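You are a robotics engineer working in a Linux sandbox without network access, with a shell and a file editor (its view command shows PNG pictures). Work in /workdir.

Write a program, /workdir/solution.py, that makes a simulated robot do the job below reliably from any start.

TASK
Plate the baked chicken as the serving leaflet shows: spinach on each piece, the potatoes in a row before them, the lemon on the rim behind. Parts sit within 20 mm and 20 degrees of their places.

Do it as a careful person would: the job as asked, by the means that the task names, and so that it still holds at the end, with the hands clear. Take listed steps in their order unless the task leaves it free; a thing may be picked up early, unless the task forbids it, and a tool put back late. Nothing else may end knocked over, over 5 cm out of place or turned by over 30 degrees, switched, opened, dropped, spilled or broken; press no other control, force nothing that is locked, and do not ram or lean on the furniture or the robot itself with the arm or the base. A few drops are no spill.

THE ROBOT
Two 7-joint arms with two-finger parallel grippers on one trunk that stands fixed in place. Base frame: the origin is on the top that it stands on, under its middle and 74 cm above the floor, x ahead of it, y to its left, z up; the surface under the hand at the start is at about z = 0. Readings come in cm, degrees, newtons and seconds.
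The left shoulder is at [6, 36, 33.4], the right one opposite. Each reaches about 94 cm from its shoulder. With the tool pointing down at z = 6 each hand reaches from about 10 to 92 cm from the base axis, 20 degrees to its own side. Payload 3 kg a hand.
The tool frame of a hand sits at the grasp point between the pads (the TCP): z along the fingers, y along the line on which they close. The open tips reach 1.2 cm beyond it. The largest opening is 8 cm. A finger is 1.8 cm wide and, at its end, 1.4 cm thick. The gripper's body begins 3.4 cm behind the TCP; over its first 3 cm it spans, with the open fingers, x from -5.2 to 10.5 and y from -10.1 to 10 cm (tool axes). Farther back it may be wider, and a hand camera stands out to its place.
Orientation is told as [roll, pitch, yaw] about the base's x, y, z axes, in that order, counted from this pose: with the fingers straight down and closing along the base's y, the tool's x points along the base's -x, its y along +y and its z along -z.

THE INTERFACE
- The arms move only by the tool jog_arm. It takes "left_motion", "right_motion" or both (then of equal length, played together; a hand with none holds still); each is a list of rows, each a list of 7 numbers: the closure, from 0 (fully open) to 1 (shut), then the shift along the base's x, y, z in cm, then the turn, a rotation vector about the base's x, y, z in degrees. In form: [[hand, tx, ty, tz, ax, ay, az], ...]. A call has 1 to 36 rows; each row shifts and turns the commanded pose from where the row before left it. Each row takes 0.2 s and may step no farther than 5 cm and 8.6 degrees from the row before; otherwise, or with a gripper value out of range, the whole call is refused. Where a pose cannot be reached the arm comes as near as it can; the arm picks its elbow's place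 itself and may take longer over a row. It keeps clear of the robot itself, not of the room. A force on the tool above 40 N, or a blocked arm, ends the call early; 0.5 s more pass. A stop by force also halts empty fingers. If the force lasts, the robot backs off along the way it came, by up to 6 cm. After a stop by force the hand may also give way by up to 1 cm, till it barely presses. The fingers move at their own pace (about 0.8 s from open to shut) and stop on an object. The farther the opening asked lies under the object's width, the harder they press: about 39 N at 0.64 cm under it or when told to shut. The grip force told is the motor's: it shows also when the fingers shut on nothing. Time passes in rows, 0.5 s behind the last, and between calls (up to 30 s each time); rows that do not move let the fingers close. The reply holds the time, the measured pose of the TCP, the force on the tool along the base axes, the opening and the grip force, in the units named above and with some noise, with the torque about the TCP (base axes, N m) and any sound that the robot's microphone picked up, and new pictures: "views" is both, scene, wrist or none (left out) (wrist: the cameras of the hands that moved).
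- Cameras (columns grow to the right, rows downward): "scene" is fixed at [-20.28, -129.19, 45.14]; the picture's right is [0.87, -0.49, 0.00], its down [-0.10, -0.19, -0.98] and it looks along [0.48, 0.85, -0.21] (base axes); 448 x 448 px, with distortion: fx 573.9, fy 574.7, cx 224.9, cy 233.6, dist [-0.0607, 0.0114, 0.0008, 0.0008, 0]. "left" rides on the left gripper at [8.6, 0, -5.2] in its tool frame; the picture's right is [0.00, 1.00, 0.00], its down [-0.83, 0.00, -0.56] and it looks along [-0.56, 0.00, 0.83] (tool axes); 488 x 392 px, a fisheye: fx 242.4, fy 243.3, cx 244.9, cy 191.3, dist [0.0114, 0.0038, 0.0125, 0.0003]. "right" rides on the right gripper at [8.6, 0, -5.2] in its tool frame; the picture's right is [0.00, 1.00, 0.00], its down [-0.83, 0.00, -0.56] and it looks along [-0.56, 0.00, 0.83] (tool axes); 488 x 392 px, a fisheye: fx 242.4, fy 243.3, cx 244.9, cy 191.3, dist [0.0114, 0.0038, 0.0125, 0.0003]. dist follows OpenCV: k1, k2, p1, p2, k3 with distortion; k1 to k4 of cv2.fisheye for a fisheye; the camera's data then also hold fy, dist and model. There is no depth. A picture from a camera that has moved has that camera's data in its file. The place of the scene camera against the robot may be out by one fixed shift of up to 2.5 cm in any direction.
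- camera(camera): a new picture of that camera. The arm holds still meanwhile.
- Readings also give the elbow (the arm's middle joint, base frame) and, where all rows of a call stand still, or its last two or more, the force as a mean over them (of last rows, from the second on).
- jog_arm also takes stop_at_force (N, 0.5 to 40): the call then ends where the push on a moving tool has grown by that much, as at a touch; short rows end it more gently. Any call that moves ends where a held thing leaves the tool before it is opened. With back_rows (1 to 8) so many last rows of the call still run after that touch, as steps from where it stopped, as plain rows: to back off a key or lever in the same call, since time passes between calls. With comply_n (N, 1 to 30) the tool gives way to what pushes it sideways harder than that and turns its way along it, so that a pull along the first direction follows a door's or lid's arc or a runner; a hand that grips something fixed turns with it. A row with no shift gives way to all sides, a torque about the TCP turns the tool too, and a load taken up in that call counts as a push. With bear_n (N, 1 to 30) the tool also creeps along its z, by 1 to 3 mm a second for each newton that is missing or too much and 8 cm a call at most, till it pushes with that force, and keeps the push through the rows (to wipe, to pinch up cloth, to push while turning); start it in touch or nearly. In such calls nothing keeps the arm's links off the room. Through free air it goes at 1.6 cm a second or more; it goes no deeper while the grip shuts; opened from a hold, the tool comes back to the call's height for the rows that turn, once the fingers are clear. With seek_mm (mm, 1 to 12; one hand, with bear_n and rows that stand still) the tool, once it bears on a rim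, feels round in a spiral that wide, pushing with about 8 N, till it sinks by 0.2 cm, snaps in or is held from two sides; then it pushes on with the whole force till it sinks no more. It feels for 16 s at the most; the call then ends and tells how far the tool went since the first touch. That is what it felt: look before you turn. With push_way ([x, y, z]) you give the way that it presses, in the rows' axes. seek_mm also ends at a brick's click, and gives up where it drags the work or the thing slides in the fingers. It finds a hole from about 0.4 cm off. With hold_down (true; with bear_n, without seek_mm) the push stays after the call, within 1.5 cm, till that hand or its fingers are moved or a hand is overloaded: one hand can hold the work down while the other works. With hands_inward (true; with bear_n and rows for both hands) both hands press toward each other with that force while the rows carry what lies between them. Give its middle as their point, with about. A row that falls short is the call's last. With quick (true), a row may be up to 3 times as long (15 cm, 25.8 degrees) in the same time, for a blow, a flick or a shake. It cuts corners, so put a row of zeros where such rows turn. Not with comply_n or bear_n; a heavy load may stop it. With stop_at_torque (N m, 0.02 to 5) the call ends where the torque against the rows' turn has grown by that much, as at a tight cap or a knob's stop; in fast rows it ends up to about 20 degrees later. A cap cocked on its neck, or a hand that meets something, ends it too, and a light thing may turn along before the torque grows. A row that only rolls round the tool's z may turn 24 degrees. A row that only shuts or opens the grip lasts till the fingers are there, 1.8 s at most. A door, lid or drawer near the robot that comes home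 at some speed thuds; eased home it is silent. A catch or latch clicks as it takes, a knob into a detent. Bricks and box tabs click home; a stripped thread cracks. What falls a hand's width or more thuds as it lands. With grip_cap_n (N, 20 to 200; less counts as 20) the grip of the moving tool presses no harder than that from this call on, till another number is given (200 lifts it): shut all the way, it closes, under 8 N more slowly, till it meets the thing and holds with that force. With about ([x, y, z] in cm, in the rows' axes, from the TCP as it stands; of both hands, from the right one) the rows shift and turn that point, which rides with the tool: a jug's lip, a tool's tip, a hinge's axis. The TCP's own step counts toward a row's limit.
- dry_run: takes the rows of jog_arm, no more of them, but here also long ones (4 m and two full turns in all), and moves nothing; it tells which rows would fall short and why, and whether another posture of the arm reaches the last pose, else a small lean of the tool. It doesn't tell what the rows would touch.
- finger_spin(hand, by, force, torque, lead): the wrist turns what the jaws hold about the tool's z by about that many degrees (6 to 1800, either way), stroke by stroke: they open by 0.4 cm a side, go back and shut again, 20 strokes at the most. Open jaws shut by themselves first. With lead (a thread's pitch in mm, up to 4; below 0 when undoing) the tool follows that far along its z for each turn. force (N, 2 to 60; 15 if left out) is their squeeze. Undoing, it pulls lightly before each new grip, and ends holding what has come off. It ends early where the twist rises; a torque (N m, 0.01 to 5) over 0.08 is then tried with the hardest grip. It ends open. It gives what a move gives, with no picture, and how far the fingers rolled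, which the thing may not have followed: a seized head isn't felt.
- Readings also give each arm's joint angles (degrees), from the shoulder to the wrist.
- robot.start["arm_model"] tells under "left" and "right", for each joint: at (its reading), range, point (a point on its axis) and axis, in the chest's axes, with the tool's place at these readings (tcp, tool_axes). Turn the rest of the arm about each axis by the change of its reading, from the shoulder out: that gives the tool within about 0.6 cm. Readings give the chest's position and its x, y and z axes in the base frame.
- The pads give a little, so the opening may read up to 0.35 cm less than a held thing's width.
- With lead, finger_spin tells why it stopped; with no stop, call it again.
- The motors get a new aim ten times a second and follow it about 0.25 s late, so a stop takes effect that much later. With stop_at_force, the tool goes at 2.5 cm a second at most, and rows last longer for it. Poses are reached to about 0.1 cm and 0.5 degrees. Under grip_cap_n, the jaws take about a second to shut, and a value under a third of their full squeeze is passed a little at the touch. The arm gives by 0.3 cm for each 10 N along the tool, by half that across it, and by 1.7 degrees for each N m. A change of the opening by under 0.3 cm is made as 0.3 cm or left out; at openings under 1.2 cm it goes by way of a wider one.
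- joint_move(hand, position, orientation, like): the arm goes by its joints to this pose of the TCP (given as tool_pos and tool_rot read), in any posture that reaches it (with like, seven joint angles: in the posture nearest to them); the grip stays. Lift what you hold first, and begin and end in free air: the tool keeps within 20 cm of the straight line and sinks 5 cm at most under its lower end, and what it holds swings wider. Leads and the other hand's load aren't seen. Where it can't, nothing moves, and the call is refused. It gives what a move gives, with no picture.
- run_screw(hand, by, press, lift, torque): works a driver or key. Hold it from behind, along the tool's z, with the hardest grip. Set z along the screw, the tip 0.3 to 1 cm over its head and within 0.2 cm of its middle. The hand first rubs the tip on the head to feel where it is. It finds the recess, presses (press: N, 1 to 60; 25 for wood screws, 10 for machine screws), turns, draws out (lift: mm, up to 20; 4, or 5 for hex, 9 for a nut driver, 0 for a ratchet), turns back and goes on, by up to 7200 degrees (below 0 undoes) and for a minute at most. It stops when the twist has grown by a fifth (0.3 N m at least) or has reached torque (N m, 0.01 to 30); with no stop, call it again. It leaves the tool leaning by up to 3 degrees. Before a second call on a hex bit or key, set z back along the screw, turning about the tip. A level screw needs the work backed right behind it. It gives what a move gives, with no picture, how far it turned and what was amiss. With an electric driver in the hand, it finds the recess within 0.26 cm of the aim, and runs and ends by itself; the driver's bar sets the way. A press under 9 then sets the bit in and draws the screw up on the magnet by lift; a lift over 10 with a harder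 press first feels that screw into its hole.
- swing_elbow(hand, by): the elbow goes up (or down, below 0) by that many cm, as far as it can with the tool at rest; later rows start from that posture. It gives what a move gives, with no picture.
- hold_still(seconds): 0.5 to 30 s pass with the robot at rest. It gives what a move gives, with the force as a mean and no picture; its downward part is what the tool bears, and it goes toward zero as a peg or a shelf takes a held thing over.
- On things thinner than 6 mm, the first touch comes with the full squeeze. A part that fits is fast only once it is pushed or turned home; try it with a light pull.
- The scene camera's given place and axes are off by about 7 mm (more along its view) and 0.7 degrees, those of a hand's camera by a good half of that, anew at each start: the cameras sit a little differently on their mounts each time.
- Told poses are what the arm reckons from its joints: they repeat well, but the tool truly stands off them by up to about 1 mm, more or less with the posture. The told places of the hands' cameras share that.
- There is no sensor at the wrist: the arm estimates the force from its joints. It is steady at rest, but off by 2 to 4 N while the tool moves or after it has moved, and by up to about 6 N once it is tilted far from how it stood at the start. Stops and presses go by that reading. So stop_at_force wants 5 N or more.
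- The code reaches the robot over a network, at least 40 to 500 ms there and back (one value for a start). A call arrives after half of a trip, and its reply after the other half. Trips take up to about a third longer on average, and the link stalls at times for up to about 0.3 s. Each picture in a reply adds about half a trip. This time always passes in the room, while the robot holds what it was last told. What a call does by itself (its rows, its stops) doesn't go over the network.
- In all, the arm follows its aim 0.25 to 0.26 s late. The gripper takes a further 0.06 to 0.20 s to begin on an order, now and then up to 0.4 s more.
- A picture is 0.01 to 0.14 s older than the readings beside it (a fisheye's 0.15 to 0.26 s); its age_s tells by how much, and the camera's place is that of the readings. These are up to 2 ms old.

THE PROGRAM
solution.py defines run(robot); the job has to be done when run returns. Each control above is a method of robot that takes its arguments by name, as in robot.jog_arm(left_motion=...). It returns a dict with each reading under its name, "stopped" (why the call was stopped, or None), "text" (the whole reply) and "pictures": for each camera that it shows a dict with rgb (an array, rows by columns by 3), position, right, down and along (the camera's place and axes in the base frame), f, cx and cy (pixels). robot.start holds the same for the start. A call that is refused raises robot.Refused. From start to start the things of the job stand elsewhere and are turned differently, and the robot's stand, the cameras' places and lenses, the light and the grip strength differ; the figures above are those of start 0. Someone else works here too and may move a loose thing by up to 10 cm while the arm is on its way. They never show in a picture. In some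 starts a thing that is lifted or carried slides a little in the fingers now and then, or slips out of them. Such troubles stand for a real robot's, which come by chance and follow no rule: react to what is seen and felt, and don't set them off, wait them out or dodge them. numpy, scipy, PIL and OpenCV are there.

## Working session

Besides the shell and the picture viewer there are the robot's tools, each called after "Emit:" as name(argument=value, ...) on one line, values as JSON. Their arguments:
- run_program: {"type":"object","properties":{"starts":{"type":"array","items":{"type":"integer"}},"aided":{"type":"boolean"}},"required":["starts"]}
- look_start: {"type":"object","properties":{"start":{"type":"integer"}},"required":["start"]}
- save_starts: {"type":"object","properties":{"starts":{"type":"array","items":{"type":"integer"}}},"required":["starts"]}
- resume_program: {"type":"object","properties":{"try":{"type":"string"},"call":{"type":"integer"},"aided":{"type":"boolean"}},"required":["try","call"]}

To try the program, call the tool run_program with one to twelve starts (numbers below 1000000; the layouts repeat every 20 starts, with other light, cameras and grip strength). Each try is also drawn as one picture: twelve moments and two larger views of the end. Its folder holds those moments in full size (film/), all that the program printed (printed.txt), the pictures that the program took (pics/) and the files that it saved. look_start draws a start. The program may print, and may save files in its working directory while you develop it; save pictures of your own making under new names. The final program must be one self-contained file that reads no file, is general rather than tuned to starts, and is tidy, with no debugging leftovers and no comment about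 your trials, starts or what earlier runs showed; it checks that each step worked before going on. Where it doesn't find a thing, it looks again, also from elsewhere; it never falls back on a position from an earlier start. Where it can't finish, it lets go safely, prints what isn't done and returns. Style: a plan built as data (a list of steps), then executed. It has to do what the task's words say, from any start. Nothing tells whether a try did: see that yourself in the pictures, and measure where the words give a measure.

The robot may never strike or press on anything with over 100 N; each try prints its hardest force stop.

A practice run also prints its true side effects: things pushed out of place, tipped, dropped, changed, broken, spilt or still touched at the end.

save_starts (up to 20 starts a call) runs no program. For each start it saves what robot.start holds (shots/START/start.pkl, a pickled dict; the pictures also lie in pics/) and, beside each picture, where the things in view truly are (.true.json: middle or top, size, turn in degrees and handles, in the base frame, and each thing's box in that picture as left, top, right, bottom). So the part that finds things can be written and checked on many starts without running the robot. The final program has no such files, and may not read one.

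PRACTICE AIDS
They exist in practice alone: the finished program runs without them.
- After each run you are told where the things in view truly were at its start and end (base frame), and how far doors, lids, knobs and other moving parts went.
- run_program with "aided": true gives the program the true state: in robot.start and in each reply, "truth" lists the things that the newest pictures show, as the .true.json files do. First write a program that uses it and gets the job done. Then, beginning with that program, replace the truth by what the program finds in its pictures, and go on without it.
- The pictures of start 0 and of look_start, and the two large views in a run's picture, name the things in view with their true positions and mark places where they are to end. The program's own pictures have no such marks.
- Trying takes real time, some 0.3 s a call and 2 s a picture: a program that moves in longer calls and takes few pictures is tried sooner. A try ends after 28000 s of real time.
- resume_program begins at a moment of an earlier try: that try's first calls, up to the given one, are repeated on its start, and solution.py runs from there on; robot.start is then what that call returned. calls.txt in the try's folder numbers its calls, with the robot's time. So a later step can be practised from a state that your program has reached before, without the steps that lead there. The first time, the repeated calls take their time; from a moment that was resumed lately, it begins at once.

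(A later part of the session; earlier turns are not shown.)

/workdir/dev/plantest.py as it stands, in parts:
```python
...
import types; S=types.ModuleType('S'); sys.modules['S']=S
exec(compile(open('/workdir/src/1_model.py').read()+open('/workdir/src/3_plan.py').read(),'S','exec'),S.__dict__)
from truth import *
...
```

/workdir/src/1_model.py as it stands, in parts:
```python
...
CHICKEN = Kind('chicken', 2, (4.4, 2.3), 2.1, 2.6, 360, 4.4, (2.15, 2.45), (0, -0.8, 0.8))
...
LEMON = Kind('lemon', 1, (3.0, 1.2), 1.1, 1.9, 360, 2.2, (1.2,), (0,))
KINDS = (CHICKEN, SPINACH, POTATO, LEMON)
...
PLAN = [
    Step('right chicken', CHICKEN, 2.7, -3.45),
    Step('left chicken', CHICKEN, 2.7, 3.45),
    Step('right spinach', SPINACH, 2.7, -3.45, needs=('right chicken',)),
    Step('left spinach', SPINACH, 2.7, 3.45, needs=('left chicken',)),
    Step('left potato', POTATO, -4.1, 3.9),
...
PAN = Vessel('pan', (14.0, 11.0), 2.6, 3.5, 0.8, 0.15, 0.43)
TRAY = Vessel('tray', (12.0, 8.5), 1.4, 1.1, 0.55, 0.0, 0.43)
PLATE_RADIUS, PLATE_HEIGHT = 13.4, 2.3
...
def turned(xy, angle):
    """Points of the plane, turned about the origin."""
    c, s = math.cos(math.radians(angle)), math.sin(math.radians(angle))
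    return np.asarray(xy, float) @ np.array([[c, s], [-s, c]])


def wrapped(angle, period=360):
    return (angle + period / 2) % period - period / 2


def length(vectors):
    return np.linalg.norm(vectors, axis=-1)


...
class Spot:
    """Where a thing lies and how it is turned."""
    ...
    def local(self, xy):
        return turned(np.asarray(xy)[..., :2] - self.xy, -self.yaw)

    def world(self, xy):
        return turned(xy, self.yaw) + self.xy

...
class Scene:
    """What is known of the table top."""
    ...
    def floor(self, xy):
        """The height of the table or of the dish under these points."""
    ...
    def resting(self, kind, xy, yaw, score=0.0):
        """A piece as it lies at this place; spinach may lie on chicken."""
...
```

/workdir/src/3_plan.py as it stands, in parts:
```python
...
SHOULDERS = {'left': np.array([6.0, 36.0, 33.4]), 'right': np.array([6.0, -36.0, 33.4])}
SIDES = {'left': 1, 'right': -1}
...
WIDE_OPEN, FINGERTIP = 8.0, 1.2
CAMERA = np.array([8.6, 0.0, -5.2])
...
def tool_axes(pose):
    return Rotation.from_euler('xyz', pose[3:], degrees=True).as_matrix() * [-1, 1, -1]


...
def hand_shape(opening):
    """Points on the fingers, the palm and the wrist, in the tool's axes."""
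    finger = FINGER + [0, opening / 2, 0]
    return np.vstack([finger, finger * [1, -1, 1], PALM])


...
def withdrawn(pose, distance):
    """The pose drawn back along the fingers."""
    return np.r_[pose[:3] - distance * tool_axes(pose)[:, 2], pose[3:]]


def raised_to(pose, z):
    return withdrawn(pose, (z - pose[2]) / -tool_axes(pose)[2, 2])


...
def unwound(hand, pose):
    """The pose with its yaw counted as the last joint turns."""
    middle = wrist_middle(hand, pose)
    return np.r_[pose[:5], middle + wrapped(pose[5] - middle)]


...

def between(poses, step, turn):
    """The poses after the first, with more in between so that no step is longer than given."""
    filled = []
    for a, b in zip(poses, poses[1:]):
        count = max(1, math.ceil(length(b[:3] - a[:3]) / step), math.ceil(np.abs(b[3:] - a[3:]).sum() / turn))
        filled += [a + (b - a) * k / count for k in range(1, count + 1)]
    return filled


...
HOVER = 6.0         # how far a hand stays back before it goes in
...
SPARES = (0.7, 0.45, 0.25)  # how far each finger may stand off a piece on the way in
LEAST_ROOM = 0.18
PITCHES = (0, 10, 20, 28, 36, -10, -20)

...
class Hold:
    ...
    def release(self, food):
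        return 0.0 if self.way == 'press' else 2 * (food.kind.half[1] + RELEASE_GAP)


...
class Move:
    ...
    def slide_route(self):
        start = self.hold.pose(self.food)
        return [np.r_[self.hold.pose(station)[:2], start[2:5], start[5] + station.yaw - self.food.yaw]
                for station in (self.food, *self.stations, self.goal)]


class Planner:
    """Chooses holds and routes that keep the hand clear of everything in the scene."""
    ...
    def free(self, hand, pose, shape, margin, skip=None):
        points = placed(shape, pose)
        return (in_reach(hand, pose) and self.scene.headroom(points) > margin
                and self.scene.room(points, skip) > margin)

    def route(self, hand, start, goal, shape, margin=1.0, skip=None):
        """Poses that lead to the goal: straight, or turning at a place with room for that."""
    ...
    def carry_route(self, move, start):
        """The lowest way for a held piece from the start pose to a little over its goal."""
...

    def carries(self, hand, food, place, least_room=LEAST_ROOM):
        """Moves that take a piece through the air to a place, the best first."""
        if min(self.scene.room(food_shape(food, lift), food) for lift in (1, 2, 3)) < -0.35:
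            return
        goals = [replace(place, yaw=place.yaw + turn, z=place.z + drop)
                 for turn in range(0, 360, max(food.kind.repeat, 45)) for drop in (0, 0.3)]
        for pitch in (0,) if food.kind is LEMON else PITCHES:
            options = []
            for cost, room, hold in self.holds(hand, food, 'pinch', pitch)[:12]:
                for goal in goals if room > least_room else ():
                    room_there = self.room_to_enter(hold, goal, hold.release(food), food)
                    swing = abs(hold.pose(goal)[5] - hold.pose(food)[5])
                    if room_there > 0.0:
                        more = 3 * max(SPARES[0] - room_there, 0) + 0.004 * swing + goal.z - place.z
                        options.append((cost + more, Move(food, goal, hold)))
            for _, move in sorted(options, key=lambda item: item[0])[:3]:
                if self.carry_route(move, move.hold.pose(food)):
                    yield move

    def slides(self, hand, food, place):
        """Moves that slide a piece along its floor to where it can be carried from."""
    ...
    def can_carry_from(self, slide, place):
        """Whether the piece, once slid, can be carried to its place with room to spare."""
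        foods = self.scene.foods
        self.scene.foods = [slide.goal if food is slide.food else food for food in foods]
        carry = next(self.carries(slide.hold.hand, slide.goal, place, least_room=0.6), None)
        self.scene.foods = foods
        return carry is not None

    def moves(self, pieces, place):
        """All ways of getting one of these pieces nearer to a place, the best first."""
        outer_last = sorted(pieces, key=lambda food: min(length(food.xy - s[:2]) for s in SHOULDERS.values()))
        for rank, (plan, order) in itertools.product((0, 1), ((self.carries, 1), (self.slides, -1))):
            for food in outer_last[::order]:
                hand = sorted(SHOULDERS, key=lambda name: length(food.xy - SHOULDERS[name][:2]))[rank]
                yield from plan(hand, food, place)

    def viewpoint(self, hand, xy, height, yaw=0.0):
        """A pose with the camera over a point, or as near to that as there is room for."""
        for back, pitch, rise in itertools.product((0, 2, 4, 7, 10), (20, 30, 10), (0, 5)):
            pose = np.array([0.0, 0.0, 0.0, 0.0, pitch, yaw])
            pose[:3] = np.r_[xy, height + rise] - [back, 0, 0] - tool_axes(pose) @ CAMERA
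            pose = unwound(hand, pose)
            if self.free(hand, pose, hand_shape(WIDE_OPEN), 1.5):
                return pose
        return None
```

```bash
cd /workdir && python3 - <<'E'
s=open('src/3_plan.py').read()
a=s.index('    def moves(self'); b=s.index('    def viewpoint')
s=s[:a]+'''    def moves(self, pieces, place):
        """All ways of getting one of these pieces to a place, or ready to go there, the best first."""
        pieces = sorted(pieces, key=lambda food: length(food.xy - SHOULDERS[hands_near(food.xy)[0]][:2]))
        for rank in (0, 1):
            for food in pieces:
                yield from self.carries(hands_near(food.xy)[rank], food, place, FAIR_ROOM)
            for food in reversed(pieces):
                yield from self.slides(hands_near(food.xy)[rank], food, place)
            for food in pieces:
                yield from self.carries(hands_near(food.xy)[rank], food, place, LEAST_ROOM)

'''+s[b:]
s=s.replace("def carries(self, hand, food, place, least_room=LEAST_ROOM):","def carries(self, hand, food, place, least_room):")
s=s.replace("place, least_room=0.6), None)","place, AMPLE_ROOM), None)")
s=s.replace("LEAST_ROOM = 0.18\n","LEAST_ROOM, FAIR_ROOM, AMPLE_ROOM = 0.18, 0.35, 0.6\n")
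s=s.replace('''def between(poses''','''def hands_near(xy):
    return sorted(SHOULDERS, key=lambda hand: length(xy - SHOULDERS[hand][:2]))


def between(poses''')
s=s.replace('''    def viewpoint(self, hand, xy, height, yaw=0.0):
        """A pose with the camera over a point, or as near to that as there is room for."""
        for back, pitch, rise in itertools.product((0, 2, 4, 7, 10), (20, 30, 10), (0, 5)):
            pose = np.array([0.0, 0.0, 0.0, 0.0, pitch, yaw])
            pose[:3] = np.r_[xy, height + rise] - [back, 0, 0] - tool_axes(pose) @ CAMERA
            pose = unwound(hand, pose)
            if self.free(hand, pose, hand_shape(WIDE_OPEN), 1.5):
                return pose
        return None
''','''    def viewpoints(self, hand, xy, height, yaw):
        """Poses with the camera over a point, or as near to that as there is room for."""
        for back, rise, pitch in itertools.product((0, 2, 4, 7, 10), (0, 5), (20, 30)):
            pose = np.array([0.0, 0.0, 0.0, 0.0, pitch, yaw])
            pose[:3] = np.r_[xy, height + rise] - [back, 0, 0] - tool_axes(pose) @ CAMERA
            pose = unwound(hand, pose)
            if self.free(hand, pose, hand_shape(WIDE_OPEN), 1.5):
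                yield pose
''')
open('src/3_plan.py','w').write(s)
E
cat > src/4_job.py <<'E'


# ------------------------------------------------------------------ moving the hands

class Hands:
    """Moves the hands through poses and works the fingers."""

    def __init__(self, robot):
        self.robot = robot
        self.readings = robot.start
        self.asked = dict.fromkeys(SHOULDERS, WIDE_OPEN)

    def pose(self, hand):
        return unwound(hand, np.r_[self.readings[hand + '_tool_pos'], self.readings[hand + '_tool_rot']])

    def row(self, hand, shift=(0, 0, 0), turn=(0, 0, 0)):
        return [float(value) for value in (np.clip(1 - self.asked[hand] / WIDE_OPEN, 0, 1), *shift, *turn)]

    def rows(self, hand, poses, step, turn):
        path = [self.pose(hand)]
        path += between(path + list(poses), step, turn)
        turns = Rotation.from_euler('xyz', [pose[3:] for pose in path], degrees=True)
        return [self.row(hand, (b - a)[:3], (turns[k + 1] * turns[k].inv()).as_rotvec(degrees=True))
                for k, (a, b) in enumerate(zip(path, path[1:]))]

    def jog(self, hand, rows, **options):
        """Plays rows; False if the robot stopped them early."""
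        for first in range(0, len(rows), 36):
            self.readings = self.robot.jog_arm(**{hand + '_motion': rows[first:first + 36]}, **options)
            if self.readings['stopped']:
                LOG('stop', self.readings['stopped'][:70], self.pose(hand).round(1))  #D
                return False
        return True

    def move(self, hand, poses, step=4.0, turn=8.0, **options):
        """Goes through the poses; False if the hand did not get to the last."""
        if not self.jog(hand, self.rows(hand, poses, step, turn) + [self.row(hand)], **options):
            return False
        miss = self.pose(hand) - poses[-1]
        if not (length(miss[:3]) < 0.8 and length(miss[3:]) < 4): LOG('miss', miss.round(1))  #D
        return length(miss[:3]) < 0.8 and length(miss[3:]) < 4

    def can_pass(self, hand, poses):
        reply = self.robot.dry_run(**{hand + '_motion': self.rows(hand, poses, 100, 60)})
        if 'every row is in reach' not in reply['text']: LOG('dry', reply['text'][:150])  #D
        return 'every row is in reach' in reply['text']

    def set_opening(self, hand, opening, **options):
        """Takes the fingers to an opening at their gentlest, with the hand all but still."""
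        self.asked[hand] = opening
        tremor = 0.0 if 'bear_n' in options else 0.02
        self.jog(hand, [self.row(hand, (0, 0, tremor * (-1) ** k)) for k in range(6)], grip_cap_n=20, **options)

    def holds(self, hand, kind):
        return (self.readings[hand + '_grip_force'] > 1.0
                and abs(self.readings[hand + '_opening'] - kind.grip_width) < 1.0)

    def pinch(self, hand, kind, **options):
        """Closes by small stages until the pads press lightly; False if nothing is there."""
        for stage in range(5):
            if stage:
                self.set_opening(hand, self.asked[hand] + 0.35, **options)
            self.set_opening(hand, kind.grip_width - 0.15 * stage, **options)
            LOG('pinch %.2f %.2f/%.1f' % (self.asked[hand], self.readings[hand + '_opening'], self.readings[hand + '_grip_force']))  #D
            if self.readings[hand + '_grip_force'] > 2.0:
                break
        return self.holds(hand, kind)


# ------------------------------------------------------------------ doing the job

WIDE_VIEW, CLOSE_VIEW = 30.0, 22.0  # heights of the camera
TOUCH = 7.0                         # the push in newtons that ends a careful move
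ATTEMPTS = 8                        # for one step
SEARCH = [(34, 28), (34, -28), (32, 0), (36, 46), (36, -46), (46, 14), (46, -14), (22, 14), (22, -14),
          (50, 36), (50, -36), (24, 50), (24, -50)]


class Job:
    """Works through the plan, looking before and after every move."""

    def __init__(self, robot):
        self.robot = robot
        self.hands = Hands(robot)
        self.scene = Scene()
        self.planner = Planner(self.scene)
        self.mounts = {}
        self.active = None

    # -- getting about

    @staticmethod
    def rest_pose(hand):
        return np.array([36.0, 50 * SIDES[hand], 50, 0, 0, 0])

    def begin(self):
        """Takes both hands up over the leaflet and out to the sides."""
        for hand in SHOULDERS:
            pose = self.hands.pose(hand)
            self.hands.move(hand, [np.r_[pose[:2], max(pose[2], 38), pose[3:]], self.rest_pose(hand)])

    def travel(self, hand, goal):
        """Takes an empty hand to a pose, after the other has made way."""
        if self.active not in (None, hand):
            self.park()
        start = self.hands.pose(hand)
        shape = hand_shape(max(self.hands.asked[hand], self.hands.readings[hand + '_opening']))
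        way = self.planner.route(hand, start, goal, shape, 0.6)
        if way is None:
            LOG('noroute', start.round(0), goal.round(0))  #D
            return False
        self.active = hand
        return self.hands.move(hand, way)

    def park(self):
        if self.active is not None:
            hand, pose = self.active, self.hands.pose(self.active)
            if not self.travel(hand, self.rest_pose(hand)):
                self.hands.move(hand, [raised_to(pose, max(pose[2], 14)), self.rest_pose(hand)])
            self.active = None

    # -- looking

    def picture(self, hand, tag=''):
        reply = self.robot.camera(camera=hand)
        KEEP(self, hand, reply, tag)  #D
        return Picture(reply['pictures'][hand], self.mounts.get(hand, np.zeros(6)), reply.get('truth'))

    def picture_over(self, hand, xy, height, yaw=0.0, tag=''):
        """A picture from above a point, or None if the hand can't get there."""
        self.hands.asked[hand] = WIDE_OPEN
        for pose in itertools.islice(self.planner.viewpoints(hand, xy, height, yaw), 3):
            if self.travel(hand, pose):
                return self.picture(hand, tag)
        return None

    def look(self, xy, height, hand=None, tag=''):
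        """Brings the scene up to date round a point."""
        xy = np.asarray(xy, float)
        if hand is None:
            hand = self.active if self.active and abs(xy[1]) < 12 else hands_near(xy)[0]
        picture = self.picture_over(hand, xy, height, tag=tag)
        if picture is not None:
            observe(self.scene, picture)

    def calibrate(self, hand):
        """Finds how the camera sits on a hand, from the plate's rim seen from several sides."""
        side = -SIDES[hand]
        views = [self.picture_over(hand, self.scene.plate.xy + shift, height, yaw * side, 'cal')
                 for shift, height, yaw in (((0, 0), 30, 0), ((2, 4 * side), 27, 80), ((3, 0), 19, 160), ((0, 0), 17, 70), ((-3, -4 * side), 20, 0))]
        self.mounts[hand] = np.zeros(6)

    def survey(self):
        self.look(SEARCH[2], 36, 'right', 'first')
        self.look(self.scene.plate.xy + [12, 0], WIDE_VIEW + 2, 'right', 'leaf')
        self.calibrate('right')
        self.look(SEARCH[1], WIDE_VIEW + 3, tag='survey')
        self.look(SEARCH[0], WIDE_VIEW + 3, tag='survey')
        self.calibrate('left')

    def loose(self, step):
        """The pieces that a step may use: strays on the plate first, else all that aren't served."""
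        served = [self.scene.served(other, 1.8, 18) for other in PLAN if other is not step]
        pieces = [food for food in self.scene.foods if food.kind is step.kind and food not in served]
        return [food for food in pieces if length(food.xy - self.scene.plate.xy) < PLATE_RADIUS] or pieces

    def search(self, step):
        """Looks all over the table until a piece for the step turns up."""
        for xy in SEARCH:
            if self.loose(step):
                break
            self.look(xy, WIDE_VIEW, tag='search')
        return self.loose(step)

    # -- handling

    def choose(self, step):
        """The best move for a step that the arm can really make."""
        pieces = self.loose(step)
        for move in itertools.islice(self.planner.moves(pieces, self.scene.place(step)), 8):
            hold, taken = move.hold, move.hold.pose(move.food)
            if self.active != hold.hand:
                self.park()
            way = self.planner.route(hold.hand, self.hands.pose(hold.hand), withdrawn(taken, HOVER),
                                     hand_shape(hold.opening), 0.6)
            onward = move.slide_route() if move.stations else self.planner.carry_route(move, taken) + [hold.pose(move.goal)]
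            if way and self.hands.can_pass(hold.hand, way + [taken] + onward):
                return move
        return None

    def reach_for(self, move):
        """Brings the fingers round the piece. Gives the move as last seen, or None."""
        hand = move.hold.hand
        self.hands.asked[hand] = move.hold.opening
        if not self.travel(hand, withdrawn(move.hold.pose(move.food), HOVER)):
            return None
        seen = confirm(self.scene, self.picture(hand, 'pre'), move.food)
        if seen is None:
            LOG('gone')  #D
            return None
        self.scene.foods = [seen if food is move.food else food for food in self.scene.foods]
        move = replace(move, food=seen)
        taken = move.hold.pose(seen)
        by_touch = move.hold.way == 'press' or (move.hold.way == 'pinch' and seen.kind is LEMON)
        if not (self.hands.move(hand, [withdrawn(taken, HOVER - 1.5)], 1.5)
                and self.hands.move(hand, [withdrawn(taken, 0.25 * by_touch)], 0.35, stop_at_force=TOUCH)):
            if self.hands.pose(hand)[2] > taken[2] + 0.6:
                return None
        return move

    def grip(self, move):
        """Takes hold. The slippery wedge is only held by its foot, so the fingertips bear on the floor."""
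        hand, kind = move.hold.hand, move.food.kind
        if kind is not LEMON:
            return self.hands.pinch(hand, kind)
        self.hands.set_opening(hand, move.hold.opening, bear_n=10)
        return self.hands.pinch(hand, kind, bear_n=10)

    def slide(self, move):
        hand, way = move.hold.hand, move.slide_route()[1:]
        if move.hold.way == 'press':
            push = dict(bear_n=7 if move.food.kind is CHICKEN else 4, push_way=[0, 0, -1])
            self.hands.set_opening(hand, 0.0, **push)
            level = self.hands.pose(hand)[2]
            LOG('press z %.2f' % (level - way[0][2]), self.hands.readings[hand + '_contact_force'])  #D
            self.hands.move(hand, [np.r_[pose[:2], level, pose[3:]] for pose in way], 0.3, **push)
        elif move.hold.way == 'cage':
            self.hands.set_opening(hand, 1.7 - 0.8 * (move.hold.height - 2.1))
            self.hands.move(hand, way, 0.6, 6, stop_at_force=2 * TOUCH)
        elif self.grip(move):
            self.hands.move(hand, [pose + [0, 0, 0.1, 0, 0, 0] for pose in way], 0.6, 6, stop_at_force=2 * TOUCH)

    def carry(self, move, step):
        """Lifts the piece, takes it over the plate and sets it down; False if it was lost on the way."""
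        hand, kind = move.hold.hand, move.food.kind
        if not self.grip(move):
            return False
        for _ in range(3):
            way = self.planner.carry_route(move, self.hands.pose(hand))
            if way is None:
                LOG('nocarry')  #D
                break
            if not (self.hands.move(hand, way[:1], 0.6) and self.hands.holds(hand, kind)
                    and self.hands.move(hand, way[1:], 2.5, 7) and self.hands.holds(hand, kind)):
                LOG('lost', self.hands.readings[hand + '_opening'], self.hands.readings[hand + '_grip_force'])  #D
                return False
            if not follow_plate(self.scene, self.picture(hand, 'hover')):
                break
            place = self.scene.place(step)
            move = replace(move, goal=replace(place, yaw=move.goal.yaw + wrapped(place.yaw - move.goal.yaw, kind.repeat)))
        end = move.hold.pose(move.goal) + [0, 0, 0.08, 0, 0, 0]
        self.hands.move(hand, [withdrawn(end, 1.2)], 0.5, stop_at_force=TOUCH) and \
            self.hands.move(hand, [end], 0.2, stop_at_force=TOUCH)
        LOG('put %.2f/%.1f' % (self.hands.readings[hand + '_opening'], self.hands.readings[hand + '_grip_force']))  #D
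        self.scene.foods = [food for food in self.scene.foods if food is not move.food]
        return True

    def let_go(self, hand, opening):
        """Opens the fingers a little and draws them back out."""
        if self.hands.asked[hand] < opening:
            self.hands.set_opening(hand, opening)
        pose = self.hands.pose(hand)
        if pose[2] < 12:
            self.hands.move(hand, [raised_to(pose, pose[2] + 2.5)], 0.6)
            self.hands.move(hand, [raised_to(pose, max(pose[2] + 4, 9.5))], 2.5)

    def serve(self, step):
        """Brings a piece to the place of a step and sees that it lies there."""
        for attempt in range(ATTEMPTS):
            if self.scene.served(step) or (attempt > 2 and self.scene.served(step, 1.6, 16)):
                return
            pieces = self.search(step)
            if not pieces:
                return
            self.look(np.mean([food.xy for food in pieces if length(food.xy - pieces[0].xy) < 12], 0), CLOSE_VIEW, tag='close')
            planned = self.choose(step) if self.loose(step) else None
            if planned is None:
                LOG('noplan', step.name)  #D
                continue
            LOG(step.name, planned.hold.hand, planned.hold.way, 'slide' * bool(planned.stations), planned.hold.pose(planned.food).round(1), planned.hold.pose(planned.goal).round(1), planned.hold.opening)  #D
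            hand, move = planned.hold.hand, self.reach_for(planned)
            carried = False
            if move is not None and move.stations:
                self.slide(move)
            elif move is not None:
                carried = self.carry(move, step)
            left_at = self.hands.pose(hand)[:2]
            self.let_go(hand, planned.hold.release(planned.food))
            if carried:
                self.look(self.scene.plate.xy, WIDE_VIEW, hand, 'plate')
            elif not (move and move.stations):
                self.look(left_at, WIDE_VIEW, hand, 'lost')
            else:
                self.scene.foods = [move.goal if food is move.food else food for food in self.scene.foods]

    def undone(self):
        return [step for step in PLAN if not self.scene.served(step, 1.8, 18)]

    def work(self):
        self.begin()
        self.survey()
        for _ in range(2):
            for step in self.undone():
                if not {other.name for other in self.undone()} & set(step.needs):
                    self.serve(step)
        self.park()


def run(robot):
    job = Job(robot)
    try:  #D
        job.work()
    finally:  #D
        FINISH(job)  #D
    print('Not done:', ', '.join(step.name for step in job.undone()) or 'nothing')
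E
cat > dev/2_aided.py <<'E'

class Picture:
    def __init__(self, data, mount, truth=None):
        self.data, self.truth = data, truth
    def shows(self, P):
        p=self.data; d=np.asarray(P,float)-p['position']
        x,y,z=d@p['right'],d@p['down'],d@p['along']; r=np.hypot(x,y)+1e-9; th=np.arctan2(r,z)
        u,v=p['cx']+p['f']*th*x/r,p['cy']+p['fy']*th*y/r
        return 60<u<430 and 15<v<250
def observe(scene, picture):
    for t in picture.truth:
        n=t['name']; xy=np.array(t['centre'][:2],float)
        if 'plate' in n: scene.plate=Spot(xy,t['yaw']+90)
        elif 'leaflet' in n: sp=Spot(xy,t['yaw']+90); scene.leaflet=Spot(sp.world([-9.65,0]),sp.yaw)
        elif 'pan' in n: scene.vessels[PAN]=Spot(xy,t['yaw']+90)
        elif 'tray' in n: scene.vessels[TRAY]=Spot(xy,t['yaw']+90)
    scene.foods=[f for f in scene.foods if not picture.shows([*f.xy,f.z+1])]
    for k in KINDS:
        for t in picture.truth:
            if k.name in t['name'] and picture.shows(t['centre']):
                scene.foods=[f for f in scene.foods if f.kind is not k or length(f.xy-t['centre'][:2])>1.5]
                scene.foods.append(scene.resting(k,t['centre'][:2],t['yaw']))
        while sum(f.kind is k for f in scene.foods)>k.count: scene.foods.remove([f for f in scene.foods if f.kind is k][0])
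def confirm(scene, picture, food):
    for t in picture.truth:
        if food.kind.name in t['name'] and length(food.xy-t['centre'][:2])<.8: return scene.resting(food.kind,t['centre'][:2],food.yaw+wrapped(t['yaw']-food.yaw))
def follow_plate(scene, picture):
    for t in picture.truth:
        if 'plate' in t['name'] and length(scene.plate.xy-t['centre'][:2])>.5:
            scene.plate=Spot(np.array(t['centre'][:2],float),t['yaw']+90); return True
    return False
E
cat > dev/debug.py <<'E'

import pickle as _pk, time as _tm
_SHOTS=[]; _LOG=[]
def LOG(*a): _LOG.append(' '.join(str(x) for x in a))
def KEEP(job,hand,reply,tag):
    _SHOTS.append(dict(tag=tag,hand=hand,pic=reply['pictures'][hand],truth=reply.get('truth'),pose=job.hands.pose(hand),opening=job.hands.readings[hand+'_opening'],mount=job.mounts.get(hand),log=len(_LOG)))
    _LOG.append('  [%d %s t=%s]'%(len(_SHOTS)-1,tag,job.hands.readings.get('time')))
def FINISH(job):
    _pk.dump(_SHOTS,open('shots.pkl','wb')); open('log.txt','w').write('\n'.join(_LOG)+'\n')
    o=[]
    for st in PLAN:
        f=job.scene.plate and job.scene.served(st,3,180)
        if f: o.append('%s %.1f,%.1f/%d'%(st.kind.name[0],*job.scene.plate.local(f.xy),wrapped(f.yaw-job.scene.plate.yaw-st.turn,f.kind.repeat)))
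    print(' '.join(o),'| pics',len(_SHOTS),'cpu %.0f'%_tm.process_time(),{k:sum(l.startswith(k) for l in _LOG) for k in ('stop','lost','gone','no','miss','dry') if any(l.startswith(k) for l in _LOG)})
E
cat > dev/build.py <<'E'
import sys,re
mode=sys.argv[1]
R=lambda p:open('/workdir/'+p).read()
vis=R('dev/2_aided.py') if mode=='aided' else R('src/2_vision.py')
s=R('src/1_model.py')+vis+R('src/3_plan.py')+R('src/4_job.py')
if mode=='final':
    s=''.join(l for l in s.splitlines(True) if not l.rstrip().endswith('#D'))
else: s+=R('dev/debug.py')
open('/workdir/solution.py','w').write(s); compile(s,'solution.py','exec'); print(len(s.splitlines()),'lines')
E
python3 dev/build.py aided
```

```text
868 lines
```

Emit:
run_program(starts=[20], aided=true)

```text
start 20: the program ran to its end; ended at 413 s after 248 calls; force stops 1, the hardest at 40 N; side effects: pl potato0 broken; picture: runs/016_start20/film.png
truly, at the start (base frame, cm): flowered serving plate middle [36.0, 2.1, 1.1], turned -96.0 degrees; baked chicken piece middle [32.3, 35.7, 1.7], turned -7.0 degrees; creamed spinach clump middle [44.6, 33.6, 1.3], turned 95.0 degrees; baked chicken piece middle [32.3, 27.3, 1.7], turned 7.0 degrees; creamed spinach clump middle [47.8, 24.5, 1.3], turned -159.0 degrees; roast potato middle [29.3, -20.7, 1.7], turned -87.0 degrees; roast potato middle [32.2, -27.5, 1.7], turned -47.0 degrees; roast potato middle [35.4, -19.9, 1.7], turned -41.0 degrees; lemon wedge middle [40.2, -30.4, 1.3], turned -169.0 degrees; serving leaflet middle [62.9, 3.4, 13.3], turned -91.0 degrees; small foil-lined pan middle [37.3, 31.5, 1.8], turned -90.0 degrees; steel tray middle [36.4, -23.8, 0.6], turned -87.0 degrees
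truly, at the end (base frame, cm): flowered serving plate middle [36.0, 2.1, 1.1], turned -96.0 degrees; baked chicken piece middle [38.4, -1.6, 2.0], turned -5.0 degrees; creamed spinach clump middle [38.4, -1.6, 4.2], turned 88.0 degrees; baked chicken piece middle [38.9, 5.3, 2.0], turned -7.0 degrees; creamed spinach clump middle [38.9, 5.3, 4.2], turned -136.0 degrees; roast potato middle [31.5, -1.3, 1.9], turned -95.0 degrees; roast potato middle [32.3, 6.2, 1.9], turned -97.0 degrees; roast potato middle [30.8, 2.6, 1.9], turned -6.0 degrees; lemon wedge middle [45.0, -2.9, 2.9], turned -106.0 degrees
c 2.8,-3.4/1 c 2.5,3.5/-1 s 2.8,-3.4/4 s 2.5,3.5/5 p -4.1,3.7/-1 p -4.1,-3.9/1 p -5.2,-0.0/0 | pics 66 cpu 10 {'stop': 6, 'lost': 2, 'no': 14}
Not done: lemon
```

```bash
cd /workdir && cat runs/016_start20/log.txt | cut -c1-170
```

```text
  [0 first t=10.9]
  [1 leaf t=13.3]
  [2 cal t=15.5]
  [3 cal t=19.0]
  [4 cal t=22.6]
  [5 cal t=26.3]
  [6 cal t=29.4]
  [7 survey t=32.4]
  [8 survey t=38.4]
  [9 cal t=41.2]
  [10 cal t=44.7]
  [11 cal t=48.3]
  [12 cal t=52.1]
  [13 cal t=55.2]
  [14 close t=58.0]
right chicken left pinch  [32.3 35.7  2.9  0.  10.  -7. ] [38.3 -1.6  3.1  0.  10.  -6. ] 6.0
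  [15 pre t=60.2]
stop stopped in row 3 (left hand): the held thing left the tool; the comman [32.2 35.8  2.9 -0.1 10.5 -7.2]
pinch 4.40 4.41/6.3
  [16 hover t=73.8]
stop stopped in row 8 (left hand): the force on the tool changed by as much [38.4 -1.6  3.2  0.2  9.9 -5.6]
put 4.41/6.2
  [17 plate t=85.2]
  [18 close t=88.0]
left chicken left pinch  [32.3 27.3  2.6  0.  10.   7. ] [39.   5.2  3.1  0.  10.  -6. ] 6.0
  [19 pre t=90.2]
pinch 4.40 4.42/6.8
  [20 hover t=103.6]
put 4.42/6.3
  [21 plate t=114.7]
  [22 close t=117.6]
right spinach left pinch  [44.6 33.6  2.   0.   0.   5. ] [38.4 -1.6  5.2  0.   0.  -6. ] 5.0
  [23 pre t=120.4]
pinch 3.35 3.41/5.7
  [24 hover t=134.7]
put 3.39/5.6
  [25 plate t=145.3]
  [26 close t=148.0]
left spinach left press slide [47.8 24.5  3.3  0.   0.  -9. ] [46.2 25.8  3.3  0.   0.  -9. ] 0.0
  [27 pre t=154.1]
press z -0.01 [-0.3, -0.2, 2.1]
  [28 close t=169.2]
left spinach left pinch  [ 46.3  25.6   2.    0.    0.  -39. ] [ 38.9   5.3   5.2   0.    0.  -21. ] 4.5
  [29 pre t=173.0]
pinch 3.35 3.41/5.5
  [30 hover t=186.0]
put 3.38/5.2
  [31 plate t=197.3]
  [32 close t=204.8]
left potato right pinch  [ 32.2 -27.5   2.7   0.   10.   43. ] [32.3  6.4  2.9  0.  10.  -6. ] 4.6
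  [33 pre t=208.3]
pinch 3.00 2.98/4.6
  [34 hover t=222.5]
put 2.98/5.4
  [35 plate t=234.8]
  [36 close t=237.5]
right potato right pinch  [ 29.3 -20.7   2.7   0.   10.    3. ] [31.5 -1.4  2.9  0.  10.  -6. ] 4.6
  [37 pre t=239.8]
stop stopped in row 2 (right hand): the held thing left the tool; the comma [ 29.3 -20.8   2.7   0.   10.1   3. ]
pinch 3.00 2.50/19.2
lost 2.96 0.1
  [38 lost t=255.9]
  [39 close t=257.8]
right potato right pinch  [ 29.3 -20.7   2.7   0.   10.    3. ] [31.5 -1.4  2.9  0.  10.  -6. ] 4.6
  [40 pre t=260.2]
pinch 3.00 3.11/0.1
pinch 2.85 2.91/0.0
pinch 2.70 2.76/2.3
  [41 hover t=282.2]
put 2.76/2.0
  [42 plate t=293.9]
  [43 close t=296.4]
middle potato right pinch  [ 35.4 -19.9   2.7   0.    0.   49. ] [30.7  2.7  2.9  0.   0.  84. ] 4.6
  [44 pre t=300.1]
pinch 3.00 3.02/0.1
pinch 2.85 2.86/2.1
  [45 hover t=318.8]
put 2.86/1.8
  [46 plate t=331.9]
  [47 close t=335.0]
lemon right cage slide [ 40.2 -30.6   2.8  -0.    0.   11. ] [ 39.7 -27.7   2.8  -0.    0.   11. ] 3.8
  [48 pre t=337.9]
  [49 close t=355.8]
lemon right pinch  [ 39.7 -27.6   1.6  -0.    0.    7. ] [46.2  1.   3.2 -6.4  0.  84. ] 3.8
  [50 pre t=358.4]
stop stopped in row 3 (right hand): the force on the tool passed its limit  [ 39.6 -27.6   1.6   0.    0.    7. ]
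stop stopped in row 4 (right hand): the held thing left the tool; the comma [ 39.6 -27.7   1.6   0.    0.1   7. ]
pinch 2.20 2.24/0.0
pinch 2.05 2.20/7.7
stop stopped in row 12 (right hand): the held thing left the tool; the comm [45.8  0.5  5.3 -6.3  0.1 82.3]
lost 2.02 0.1
  [51 lost t=385.7]
  [52 close t=387.6]
noplan lemon
  [53 close t=389.2]
noplan lemon
  [54 close t=390.7]
noplan lemon
  [55 close t=392.4]
noplan lemon
  [56 close t=393.9]
noplan lemon
  [57 close t=395.5]
noplan lemon
  [58 close t=397.1]
noplan lemon
  [59 close t=398.7]
noplan lemon
  [60 close t=400.3]
noplan lemon
  [61 close t=401.9]
noplan lemon
  [62 close t=403.4]
noplan lemon
  [63 close t=404.9]
noplan lemon
  [64 close t=406.5]
noplan lemon
  [65 close t=408.1]
noplan lemon
```

View /workdir/runs/016_start20/film.png

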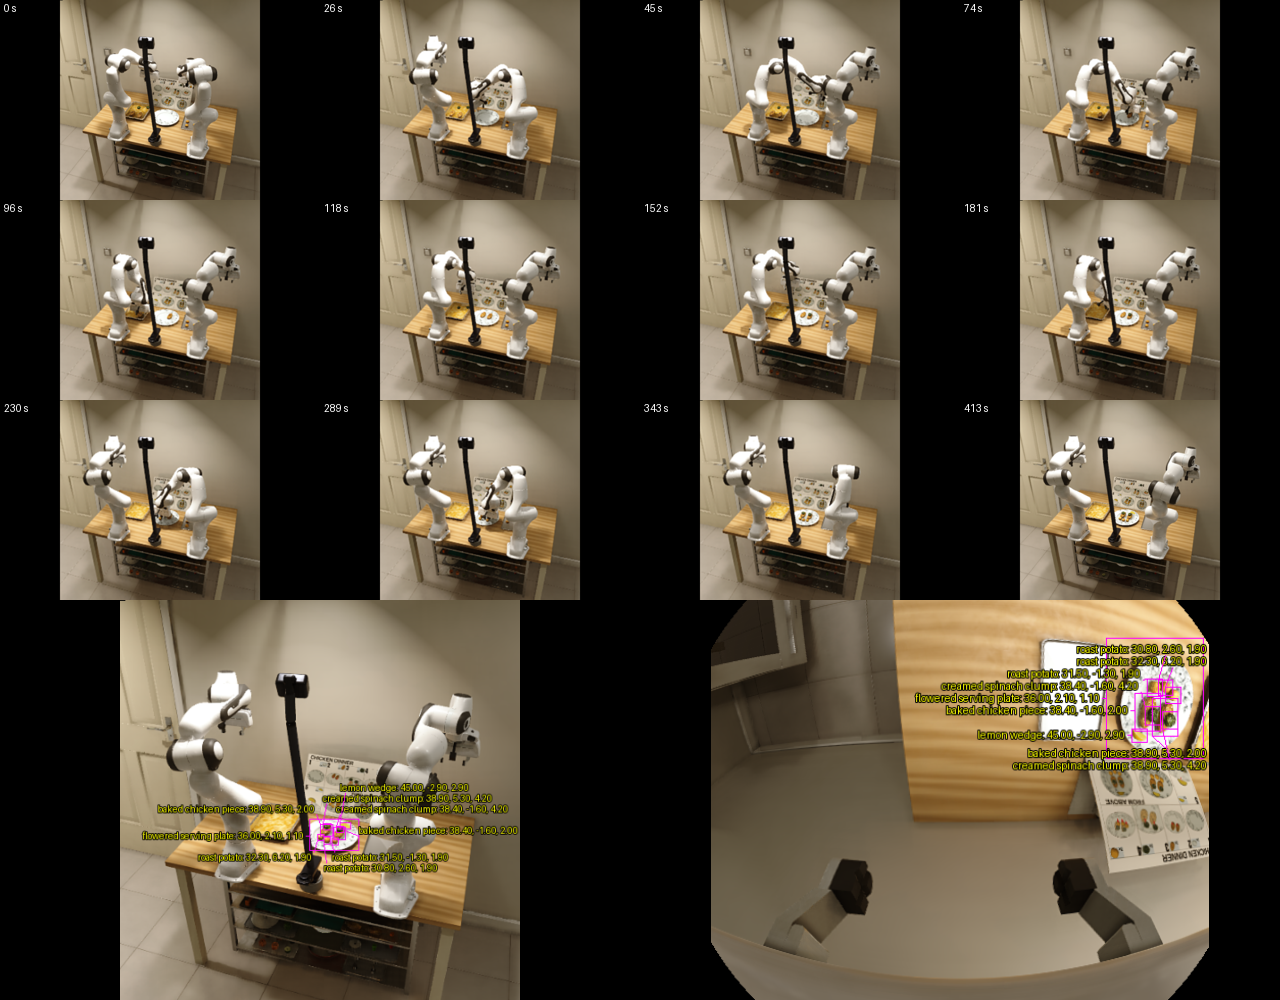

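```bash
cd /workdir && grep -n "" runs/016_start20/calls.txt | sed -n 150,156p | cut -c1-250; cat > dev/exp_grip.py <<'E'

def run(robot):
    job=Job(robot); job.begin(); job.look(SEARCH[2],36,'right'); job.look(SEARCH[1],33); H=job.hands; h='right'
    rng=np.random.default_rng(1); res={}
    def call(ws,trem,cap=True):
        rows=[]
        for k,w in enumerate(ws):
            H.asked[h]=w; rows.append(H.row(h,(0,0,trem*(-1)**k)))
        H.readings=robot.jog_arm(right_motion=rows,**(dict(grip_cap_n=20) if cap else {}))
        return bool(H.readings['stopped'])
    modes={'A trem':lambda w:call([w]*6,.02),'B zero':lambda w:call([w]*6,0),
           'C st zero':lambda w:call([w+.33]*3,0)|call([w]*4,0),'D st trem':lambda w:call([w+.33]*3,0)|call([w]*4,.02),
           'E tiny':lambda w:call([w]*6,.0004)}
    pots=sorted([f for f in job.scene.foods if f.kind is POTATO],key=lambda f:-f.xy[0])[:2]
    for f in pots:
        hold=job.planner.holds(h,f,'pinch',0)[0][2]; H.asked[h]=4.6; p=hold.pose(f)
        job.travel(h,withdrawn(p,6)); H.move(h,[p],1.5)
        for rep in range(7):
            for name,m in modes.items():
                q=p+[*turned([0,rng.uniform(-.2,.2)],p[5]),0,0,0,rng.uniform(-5,5)]
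                H.move(h,[q]); st=m(3.0)
                res.setdefault(name,[]).append('%.2f/%.0f%s'%(H.readings[h+'_opening'],H.readings[h+'_grip_force'],'S'*st))
                call([4.6]*2,0)
        job.let_go(h,4.6)
    for k,v in res.items(): print(k,' '.join(v))
E
python3 dev/build.py aided && cat dev/exp_grip.py >> solution.py
```

```text
150:150 258.6 s dry_run
151:151 260.2 s jog_arm
152:152 260.4 s camera
153:153 261.9 s jog_arm
154:154 265.5 s jog_arm
155:155 268.0 s jog_arm
156:156 270.0 s jog_arm
868 lines
```

Emit:
run_program(starts=[20,33], aided=true)

```text
start 20: the program crashed; ended at 213 s after 129 calls; force stops 0; side effects: none; picture: runs/017_start20/film.png
truly, at the start (base frame, cm): flowered serving plate middle [36.0, 2.1, 1.1], turned -96.0 degrees; baked chicken piece middle [32.3, 35.7, 1.7], turned -7.0 degrees; creamed spinach clump middle [44.6, 33.6, 1.3], turned 95.0 degrees; baked chicken piece middle [32.3, 27.3, 1.7], turned 7.0 degrees; creamed spinach clump middle [47.8, 24.5, 1.3], turned -159.0 degrees; roast potato middle [29.3, -20.7, 1.7], turned -87.0 degrees; roast potato middle [32.2, -27.5, 1.7], turned -47.0 degrees; roast potato middle [35.4, -19.9, 1.7], turned -41.0 degrees; lemon wedge middle [40.2, -30.4, 1.3], turned -169.0 degrees; serving leaflet middle [62.9, 3.4, 13.3], turned -91.0 degrees; small foil-lined pan middle [37.3, 31.5, 1.8], turned -90.0 degrees; steel tray middle [36.4, -23.8, 0.6], turned -87.0 degrees
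truly, at the end (base frame, cm): flowered serving plate middle [36.0, 2.1, 1.1], turned -96.0 degrees; baked chicken piece middle [32.3, 35.7, 1.7], turned -7.0 degrees; creamed spinach clump middle [44.6, 33.6, 1.3], turned 95.0 degrees; baked chicken piece middle [32.3, 27.3, 1.7], turned 7.0 degrees; creamed spinach clump middle [47.8, 24.5, 1.3], turned -159.0 degrees; roast potato middle [29.3, -20.7, 1.7], turned -87.0 degrees; roast potato middle [32.2, -27.5, 1.7], turned -47.0 degrees; roast potato middle [35.5, -19.8, 1.7], turned -42.0 degrees; lemon wedge middle [40.2, -30.4, 1.3], turned -169.0 degrees; steel tray middle [36.4, -23.8, 0.6], turned -87.0 degrees; serving leaflet middle [62.9, 3.4, 13.3], turned -91.0 degrees
Traceback (most recent call last):
  File "solution.py", line 884, in run
    hold=job.planner.holds(h,f,'pinch',0)[0][2]; H.asked[h]=4.6; p=hold.pose(f)
         ~~~~~~~~~~~~~~~~~~~~~~~~~~~~~~~~^^^
IndexError: list index out of range

start 33: the program ran to its end; ended at 354 s after 252 calls; force stops 0; side effects: none; picture: runs/017_start33/film.png
truly, at the start (base frame, cm): flowered serving plate middle [34.8, 7.0, 1.1], turned -84.0 degrees; baked chicken piece middle [32.3, 40.7, 1.7], turned -7.0 degrees; creamed spinach clump middle [48.2, 39.6, 1.3], turned -126.0 degrees; baked chicken piece middle [32.3, 32.3, 1.7], turned 7.0 degrees; creamed spinach clump middle [43.9, 30.1, 1.3], turned 56.0 degrees; roast potato middle [30.3, -14.5, 1.7], turned -90.0 degrees; roast potato middle [32.8, -21.5, 1.7], turned -50.0 degrees; roast potato middle [37.3, -15.0, 1.7], turned -10.0 degrees; lemon wedge middle [45.5, -13.6, 1.3], turned 63.0 degrees; serving leaflet middle [63.1, 6.7, 13.3], turned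 -90.0 degrees; small foil-lined pan middle [37.3, 36.5, 1.8], turned -90.0 degrees; steel tray middle [37.3, -18.0, 0.6], turned -90.0 degrees
truly, at the end (base frame, cm): flowered serving plate middle [34.8, 7.0, 1.1], turned -84.0 degrees; baked chicken piece middle [32.3, 40.7, 1.7], turned -7.0 degrees; creamed spinach clump middle [48.2, 39.6, 1.3], turned -126.0 degrees; baked chicken piece middle [32.3, 32.3, 1.7], turned 7.0 degrees; creamed spinach clump middle [43.9, 30.1, 1.3], turned 56.0 degrees; roast potato middle [30.3, -14.5, 1.7], turned -90.0 degrees; roast potato middle [32.6, -21.5, 1.7], turned -44.0 degrees; roast potato middle [37.4, -14.9, 1.7], turned -12.0 degrees; lemon wedge middle [45.5, -13.6, 1.3], turned 63.0 degrees; steel tray middle [37.3, -18.0, 0.6], turned -90.0 degrees; serving leaflet middle [63.1, 6.7, 13.3], turned -90.0 degrees
A trem 3.02/3 3.15/0 3.17/0 3.01/2S 2.99/3 2.93/4 3.02/2 3.05/4 2.76/21S 3.01/3S 3.02/2 3.01/2S 2.95/5 3.02/2
B zero 2.76/21S 3.16/0 3.01/2 3.02/2 2.99/3 3.02/1 3.00/2 3.02/5 3.15/0 3.01/2S 3.02/2 2.94/4 3.02/2 3.01/2S
C st zero 2.74/20 3.02/2 3.04/2 2.94/5 3.04/1 2.93/5 3.04/1 3.08/3 3.02/3 2.74/21 2.94/5 3.02/2 2.94/4 3.04/2
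D st trem 2.95/4 2.95/5 2.94/4 3.06/0 2.93/5 3.02/2 2.93/4 3.07/3 2.75/21 3.06/1 2.94/4 2.93/4 2.74/21 2.95/4
E tiny 3.15/0 3.05/0 3.02/3 3.01/2 3.01/2 3.02/1 2.93/5 3.04/4 3.02/2 3.17/0 3.04/2 3.01/2 3.02/2 2.94/5
```

```bash
cd /workdir && cat > dev/exp_grip.py <<'E'

def run(robot):
    job=Job(robot); H=job.hands; h='right'
    def call(ws,trem,**kw):
        rows=[]
        for k,w in enumerate(ws):
            H.asked[h]=w; rows.append(H.row(h,(0,0,trem*(-1)**k)))
        H.readings=robot.jog_arm(right_motion=rows,**kw)
        return H.readings[h+'_opening']
    for cap in (None,20):
        kw=dict(grip_cap_n=cap) if cap else {}
        for trem in (0,.02):
            for step in (.35,.5,.7,1.0,1.6):
                o=[]; t=H.readings['time']
                for k in range(7):
                    a=call([3+step]*3,trem,**kw); b=call([3.0]*3,trem,**kw); o.append('%+d,%+d'%(round(100*(a-3-step)),round(100*(b-3))))
                print(cap,trem,step,' '.join(o),'t %.1f'%((H.readings['time']-t)/14))
E
python3 dev/build.py aided && cat dev/exp_grip.py >> solution.py
```

```text
868 lines
```

Emit:
run_program(starts=[33], aided=true)

```text
start 33: the program ran to its end; ended at 380 s after 280 calls; force stops 0; side effects: none; picture: runs/018_start33/film.png
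truly, at the start (base frame, cm): flowered serving plate middle [34.8, 7.0, 1.1], turned -84.0 degrees; baked chicken piece middle [32.3, 40.7, 1.7], turned -7.0 degrees; creamed spinach clump middle [48.2, 39.6, 1.3], turned -126.0 degrees; baked chicken piece middle [32.3, 32.3, 1.7], turned 7.0 degrees; creamed spinach clump middle [43.9, 30.1, 1.3], turned 56.0 degrees; roast potato middle [30.3, -14.5, 1.7], turned -90.0 degrees; roast potato middle [32.8, -21.5, 1.7], turned -50.0 degrees; roast potato middle [37.3, -15.0, 1.7], turned -10.0 degrees; lemon wedge middle [45.5, -13.6, 1.3], turned 63.0 degrees; serving leaflet middle [63.1, 6.7, 13.3], turned -90.0 degrees; small foil-lined pan middle [37.3, 36.5, 1.8], turned -90.0 degrees; steel tray middle [37.3, -18.0, 0.6], turned -90.0 degrees
truly, at the end (base frame, cm): flowered serving plate middle [34.8, 7.0, 1.1], turned -84.0 degrees; baked chicken piece middle [32.3, 40.7, 1.7], turned -7.0 degrees; creamed spinach clump middle [48.2, 39.6, 1.3], turned -126.0 degrees; baked chicken piece middle [32.3, 32.3, 1.7], turned 7.0 degrees; creamed spinach clump middle [43.9, 30.1, 1.3], turned 56.0 degrees; roast potato middle [30.3, -14.5, 1.7], turned -90.0 degrees; roast potato middle [32.8, -21.5, 1.7], turned -50.0 degrees; roast potato middle [37.3, -15.0, 1.7], turned -10.0 degrees; lemon wedge middle [45.5, -13.6, 1.3], turned 63.0 degrees; small foil-lined pan middle [37.3, 36.5, 1.8], turned -90.0 degrees; serving leaflet middle [63.1, 6.7, 13.3], turned -90.0 degrees; steel tray middle [37.3, -18.0, 0.6], turned -90.0 degrees
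None 0 0.35 +5,+0 +5,+0 +5,+0 +5,+0 +5,+0 +5,+0 +5,+0 t 1.2
None 0 0.5 +0,+0 +0,+0 +0,+0 +0,+0 +0,+0 +0,+0 +0,+0 t 1.4
None 0 0.7 +0,+0 +0,+0 +0,+0 +0,+0 +0,+0 +0,+0 +0,+0 t 1.4
None 0 1.0 +0,+0 +0,+0 +0,+0 +0,+0 +0,+0 +0,+0 +0,+0 t 1.4
None 0 1.6 +0,+0 +0,+0 +0,+0 +0,+0 +0,+0 +0,+0 +0,+0 t 1.4
None 0.02 0.35 +5,+0 +5,+0 +5,+0 +5,+0 +5,+0 +5,+0 +5,+0 t 1.2
None 0.02 0.5 +0,+0 +0,+0 +0,+0 +0,+0 +0,+0 +0,+0 +0,+0 t 1.4
None 0.02 0.7 +0,+0 +0,+0 +0,+0 +0,+0 +0,+0 +0,+0 +0,+0 t 1.4
None 0.02 1.0 +0,+0 +0,+0 +0,+0 +0,+0 +0,+0 +0,+0 +0,+0 t 1.4
None 0.02 1.6 +0,+0 +0,+0 +0,+0 +0,+0 +0,+0 +0,+0 +0,+0 t 1.4
20 0 0.35 +5,+0 +5,+0 +5,+0 +5,+0 +5,+0 +5,+0 +5,+0 t 1.2
20 0 0.5 +0,+0 +0,+0 +0,+0 +0,+0 +0,+0 +0,+0 +0,+0 t 1.4
20 0 0.7 +0,+0 +0,+0 +0,+0 +0,+0 +0,+0 +0,+0 +0,+0 t 1.4
20 0 1.0 +0,+0 +0,+0 +0,-3 -3,+0 +0,-4 -4,-3 -3,-3 t 1.4
20 0 1.6 -4,+17 -4,+17 -4,-2 -2,-2 -2,+4 +4,-3 -4,+17 t 1.5
20 0.02 0.35 -18,+17 -18,+17 -18,+17 -18,+17 -18,+17 -18,+17 -18,+17 t 1.2
20 0.02 0.5 -4,-3 -4,-3 -4,-3 -4,-3 -4,-3 -4,-3 -4,-3 t 1.4
20 0.02 0.7 -3,-3 -3,-3 -3,-3 -3,-3 -3,-3 -3,-3 -3,-3 t 1.4
20 0.02 1.0 -3,+2 +3,+4 +4,+4 +4,+4 +4,+4 +4,+4 +4,+5 t 1.4
20 0.02 1.6 +5,-5 -5,+1 +1,-2 -2,-11 -1,+0 +0,-10 +0,-10 t 1.6
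```

```bash
cd /workdir && cat > dev/exp_grip.py <<'E'

def run(robot):
    job=Job(robot); job.begin(); job.look(SEARCH[2],36,'right'); job.look(SEARCH[1],33); H=job.hands; h='right'
    rng=np.random.default_rng(1); res={}
    def call(ws,trem):
        rows=[]
        for k,w in enumerate(ws):
            H.asked[h]=w; rows.append(H.row(h,(0,0,trem*(-1)**k)))
        H.readings=robot.jog_arm(right_motion=rows)
        return bool(H.readings['stopped'])
    modes={'A trem':lambda w:call([w]*4,.02),'B zero':lambda w:call([w]*4,0),
           'C st zero':lambda w:call([w+.45]*2,0)|call([w]*3,0),'D st trem':lambda w:call([w+.45]*2,0)|call([w]*3,.02)}
    pots=sorted([f for f in job.scene.foods if f.kind is POTATO],key=lambda f:-f.xy[0])
    for f,w in zip(pots,(3.05,3.0,2.95)):
        hold=[q for p in (0,10,20) for q in job.planner.holds(h,f,'pinch',p)][0][2]; H.asked[h]=4.6; p=hold.pose(f)
        job.travel(h,withdrawn(p,6)); H.move(h,[p],1.5)
        for rep in range(7):
            for name,m in modes.items():
                q=p+[*turned([0,rng.uniform(-.2,.2)],p[5]),0,0,0,rng.uniform(-5,5)]
                H.move(h,[q]); st=m(w)
                res.setdefault((w,name),[]).append('%.2f/%.0f%s'%(H.readings[h+'_opening'],H.readings[h+'_grip_force'],'S'*st))
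                call([4.6]*2,0)
        job.let_go(h,4.6)
    for k,v in res.items(): print(*k,' '.join(v))
E
python3 dev/build.py aided && sed -i 's/, grip_cap_n=20, \*\*options)/, **options)/' solution.py && cat dev/exp_grip.py >> solution.py
```

```text
868 lines
```

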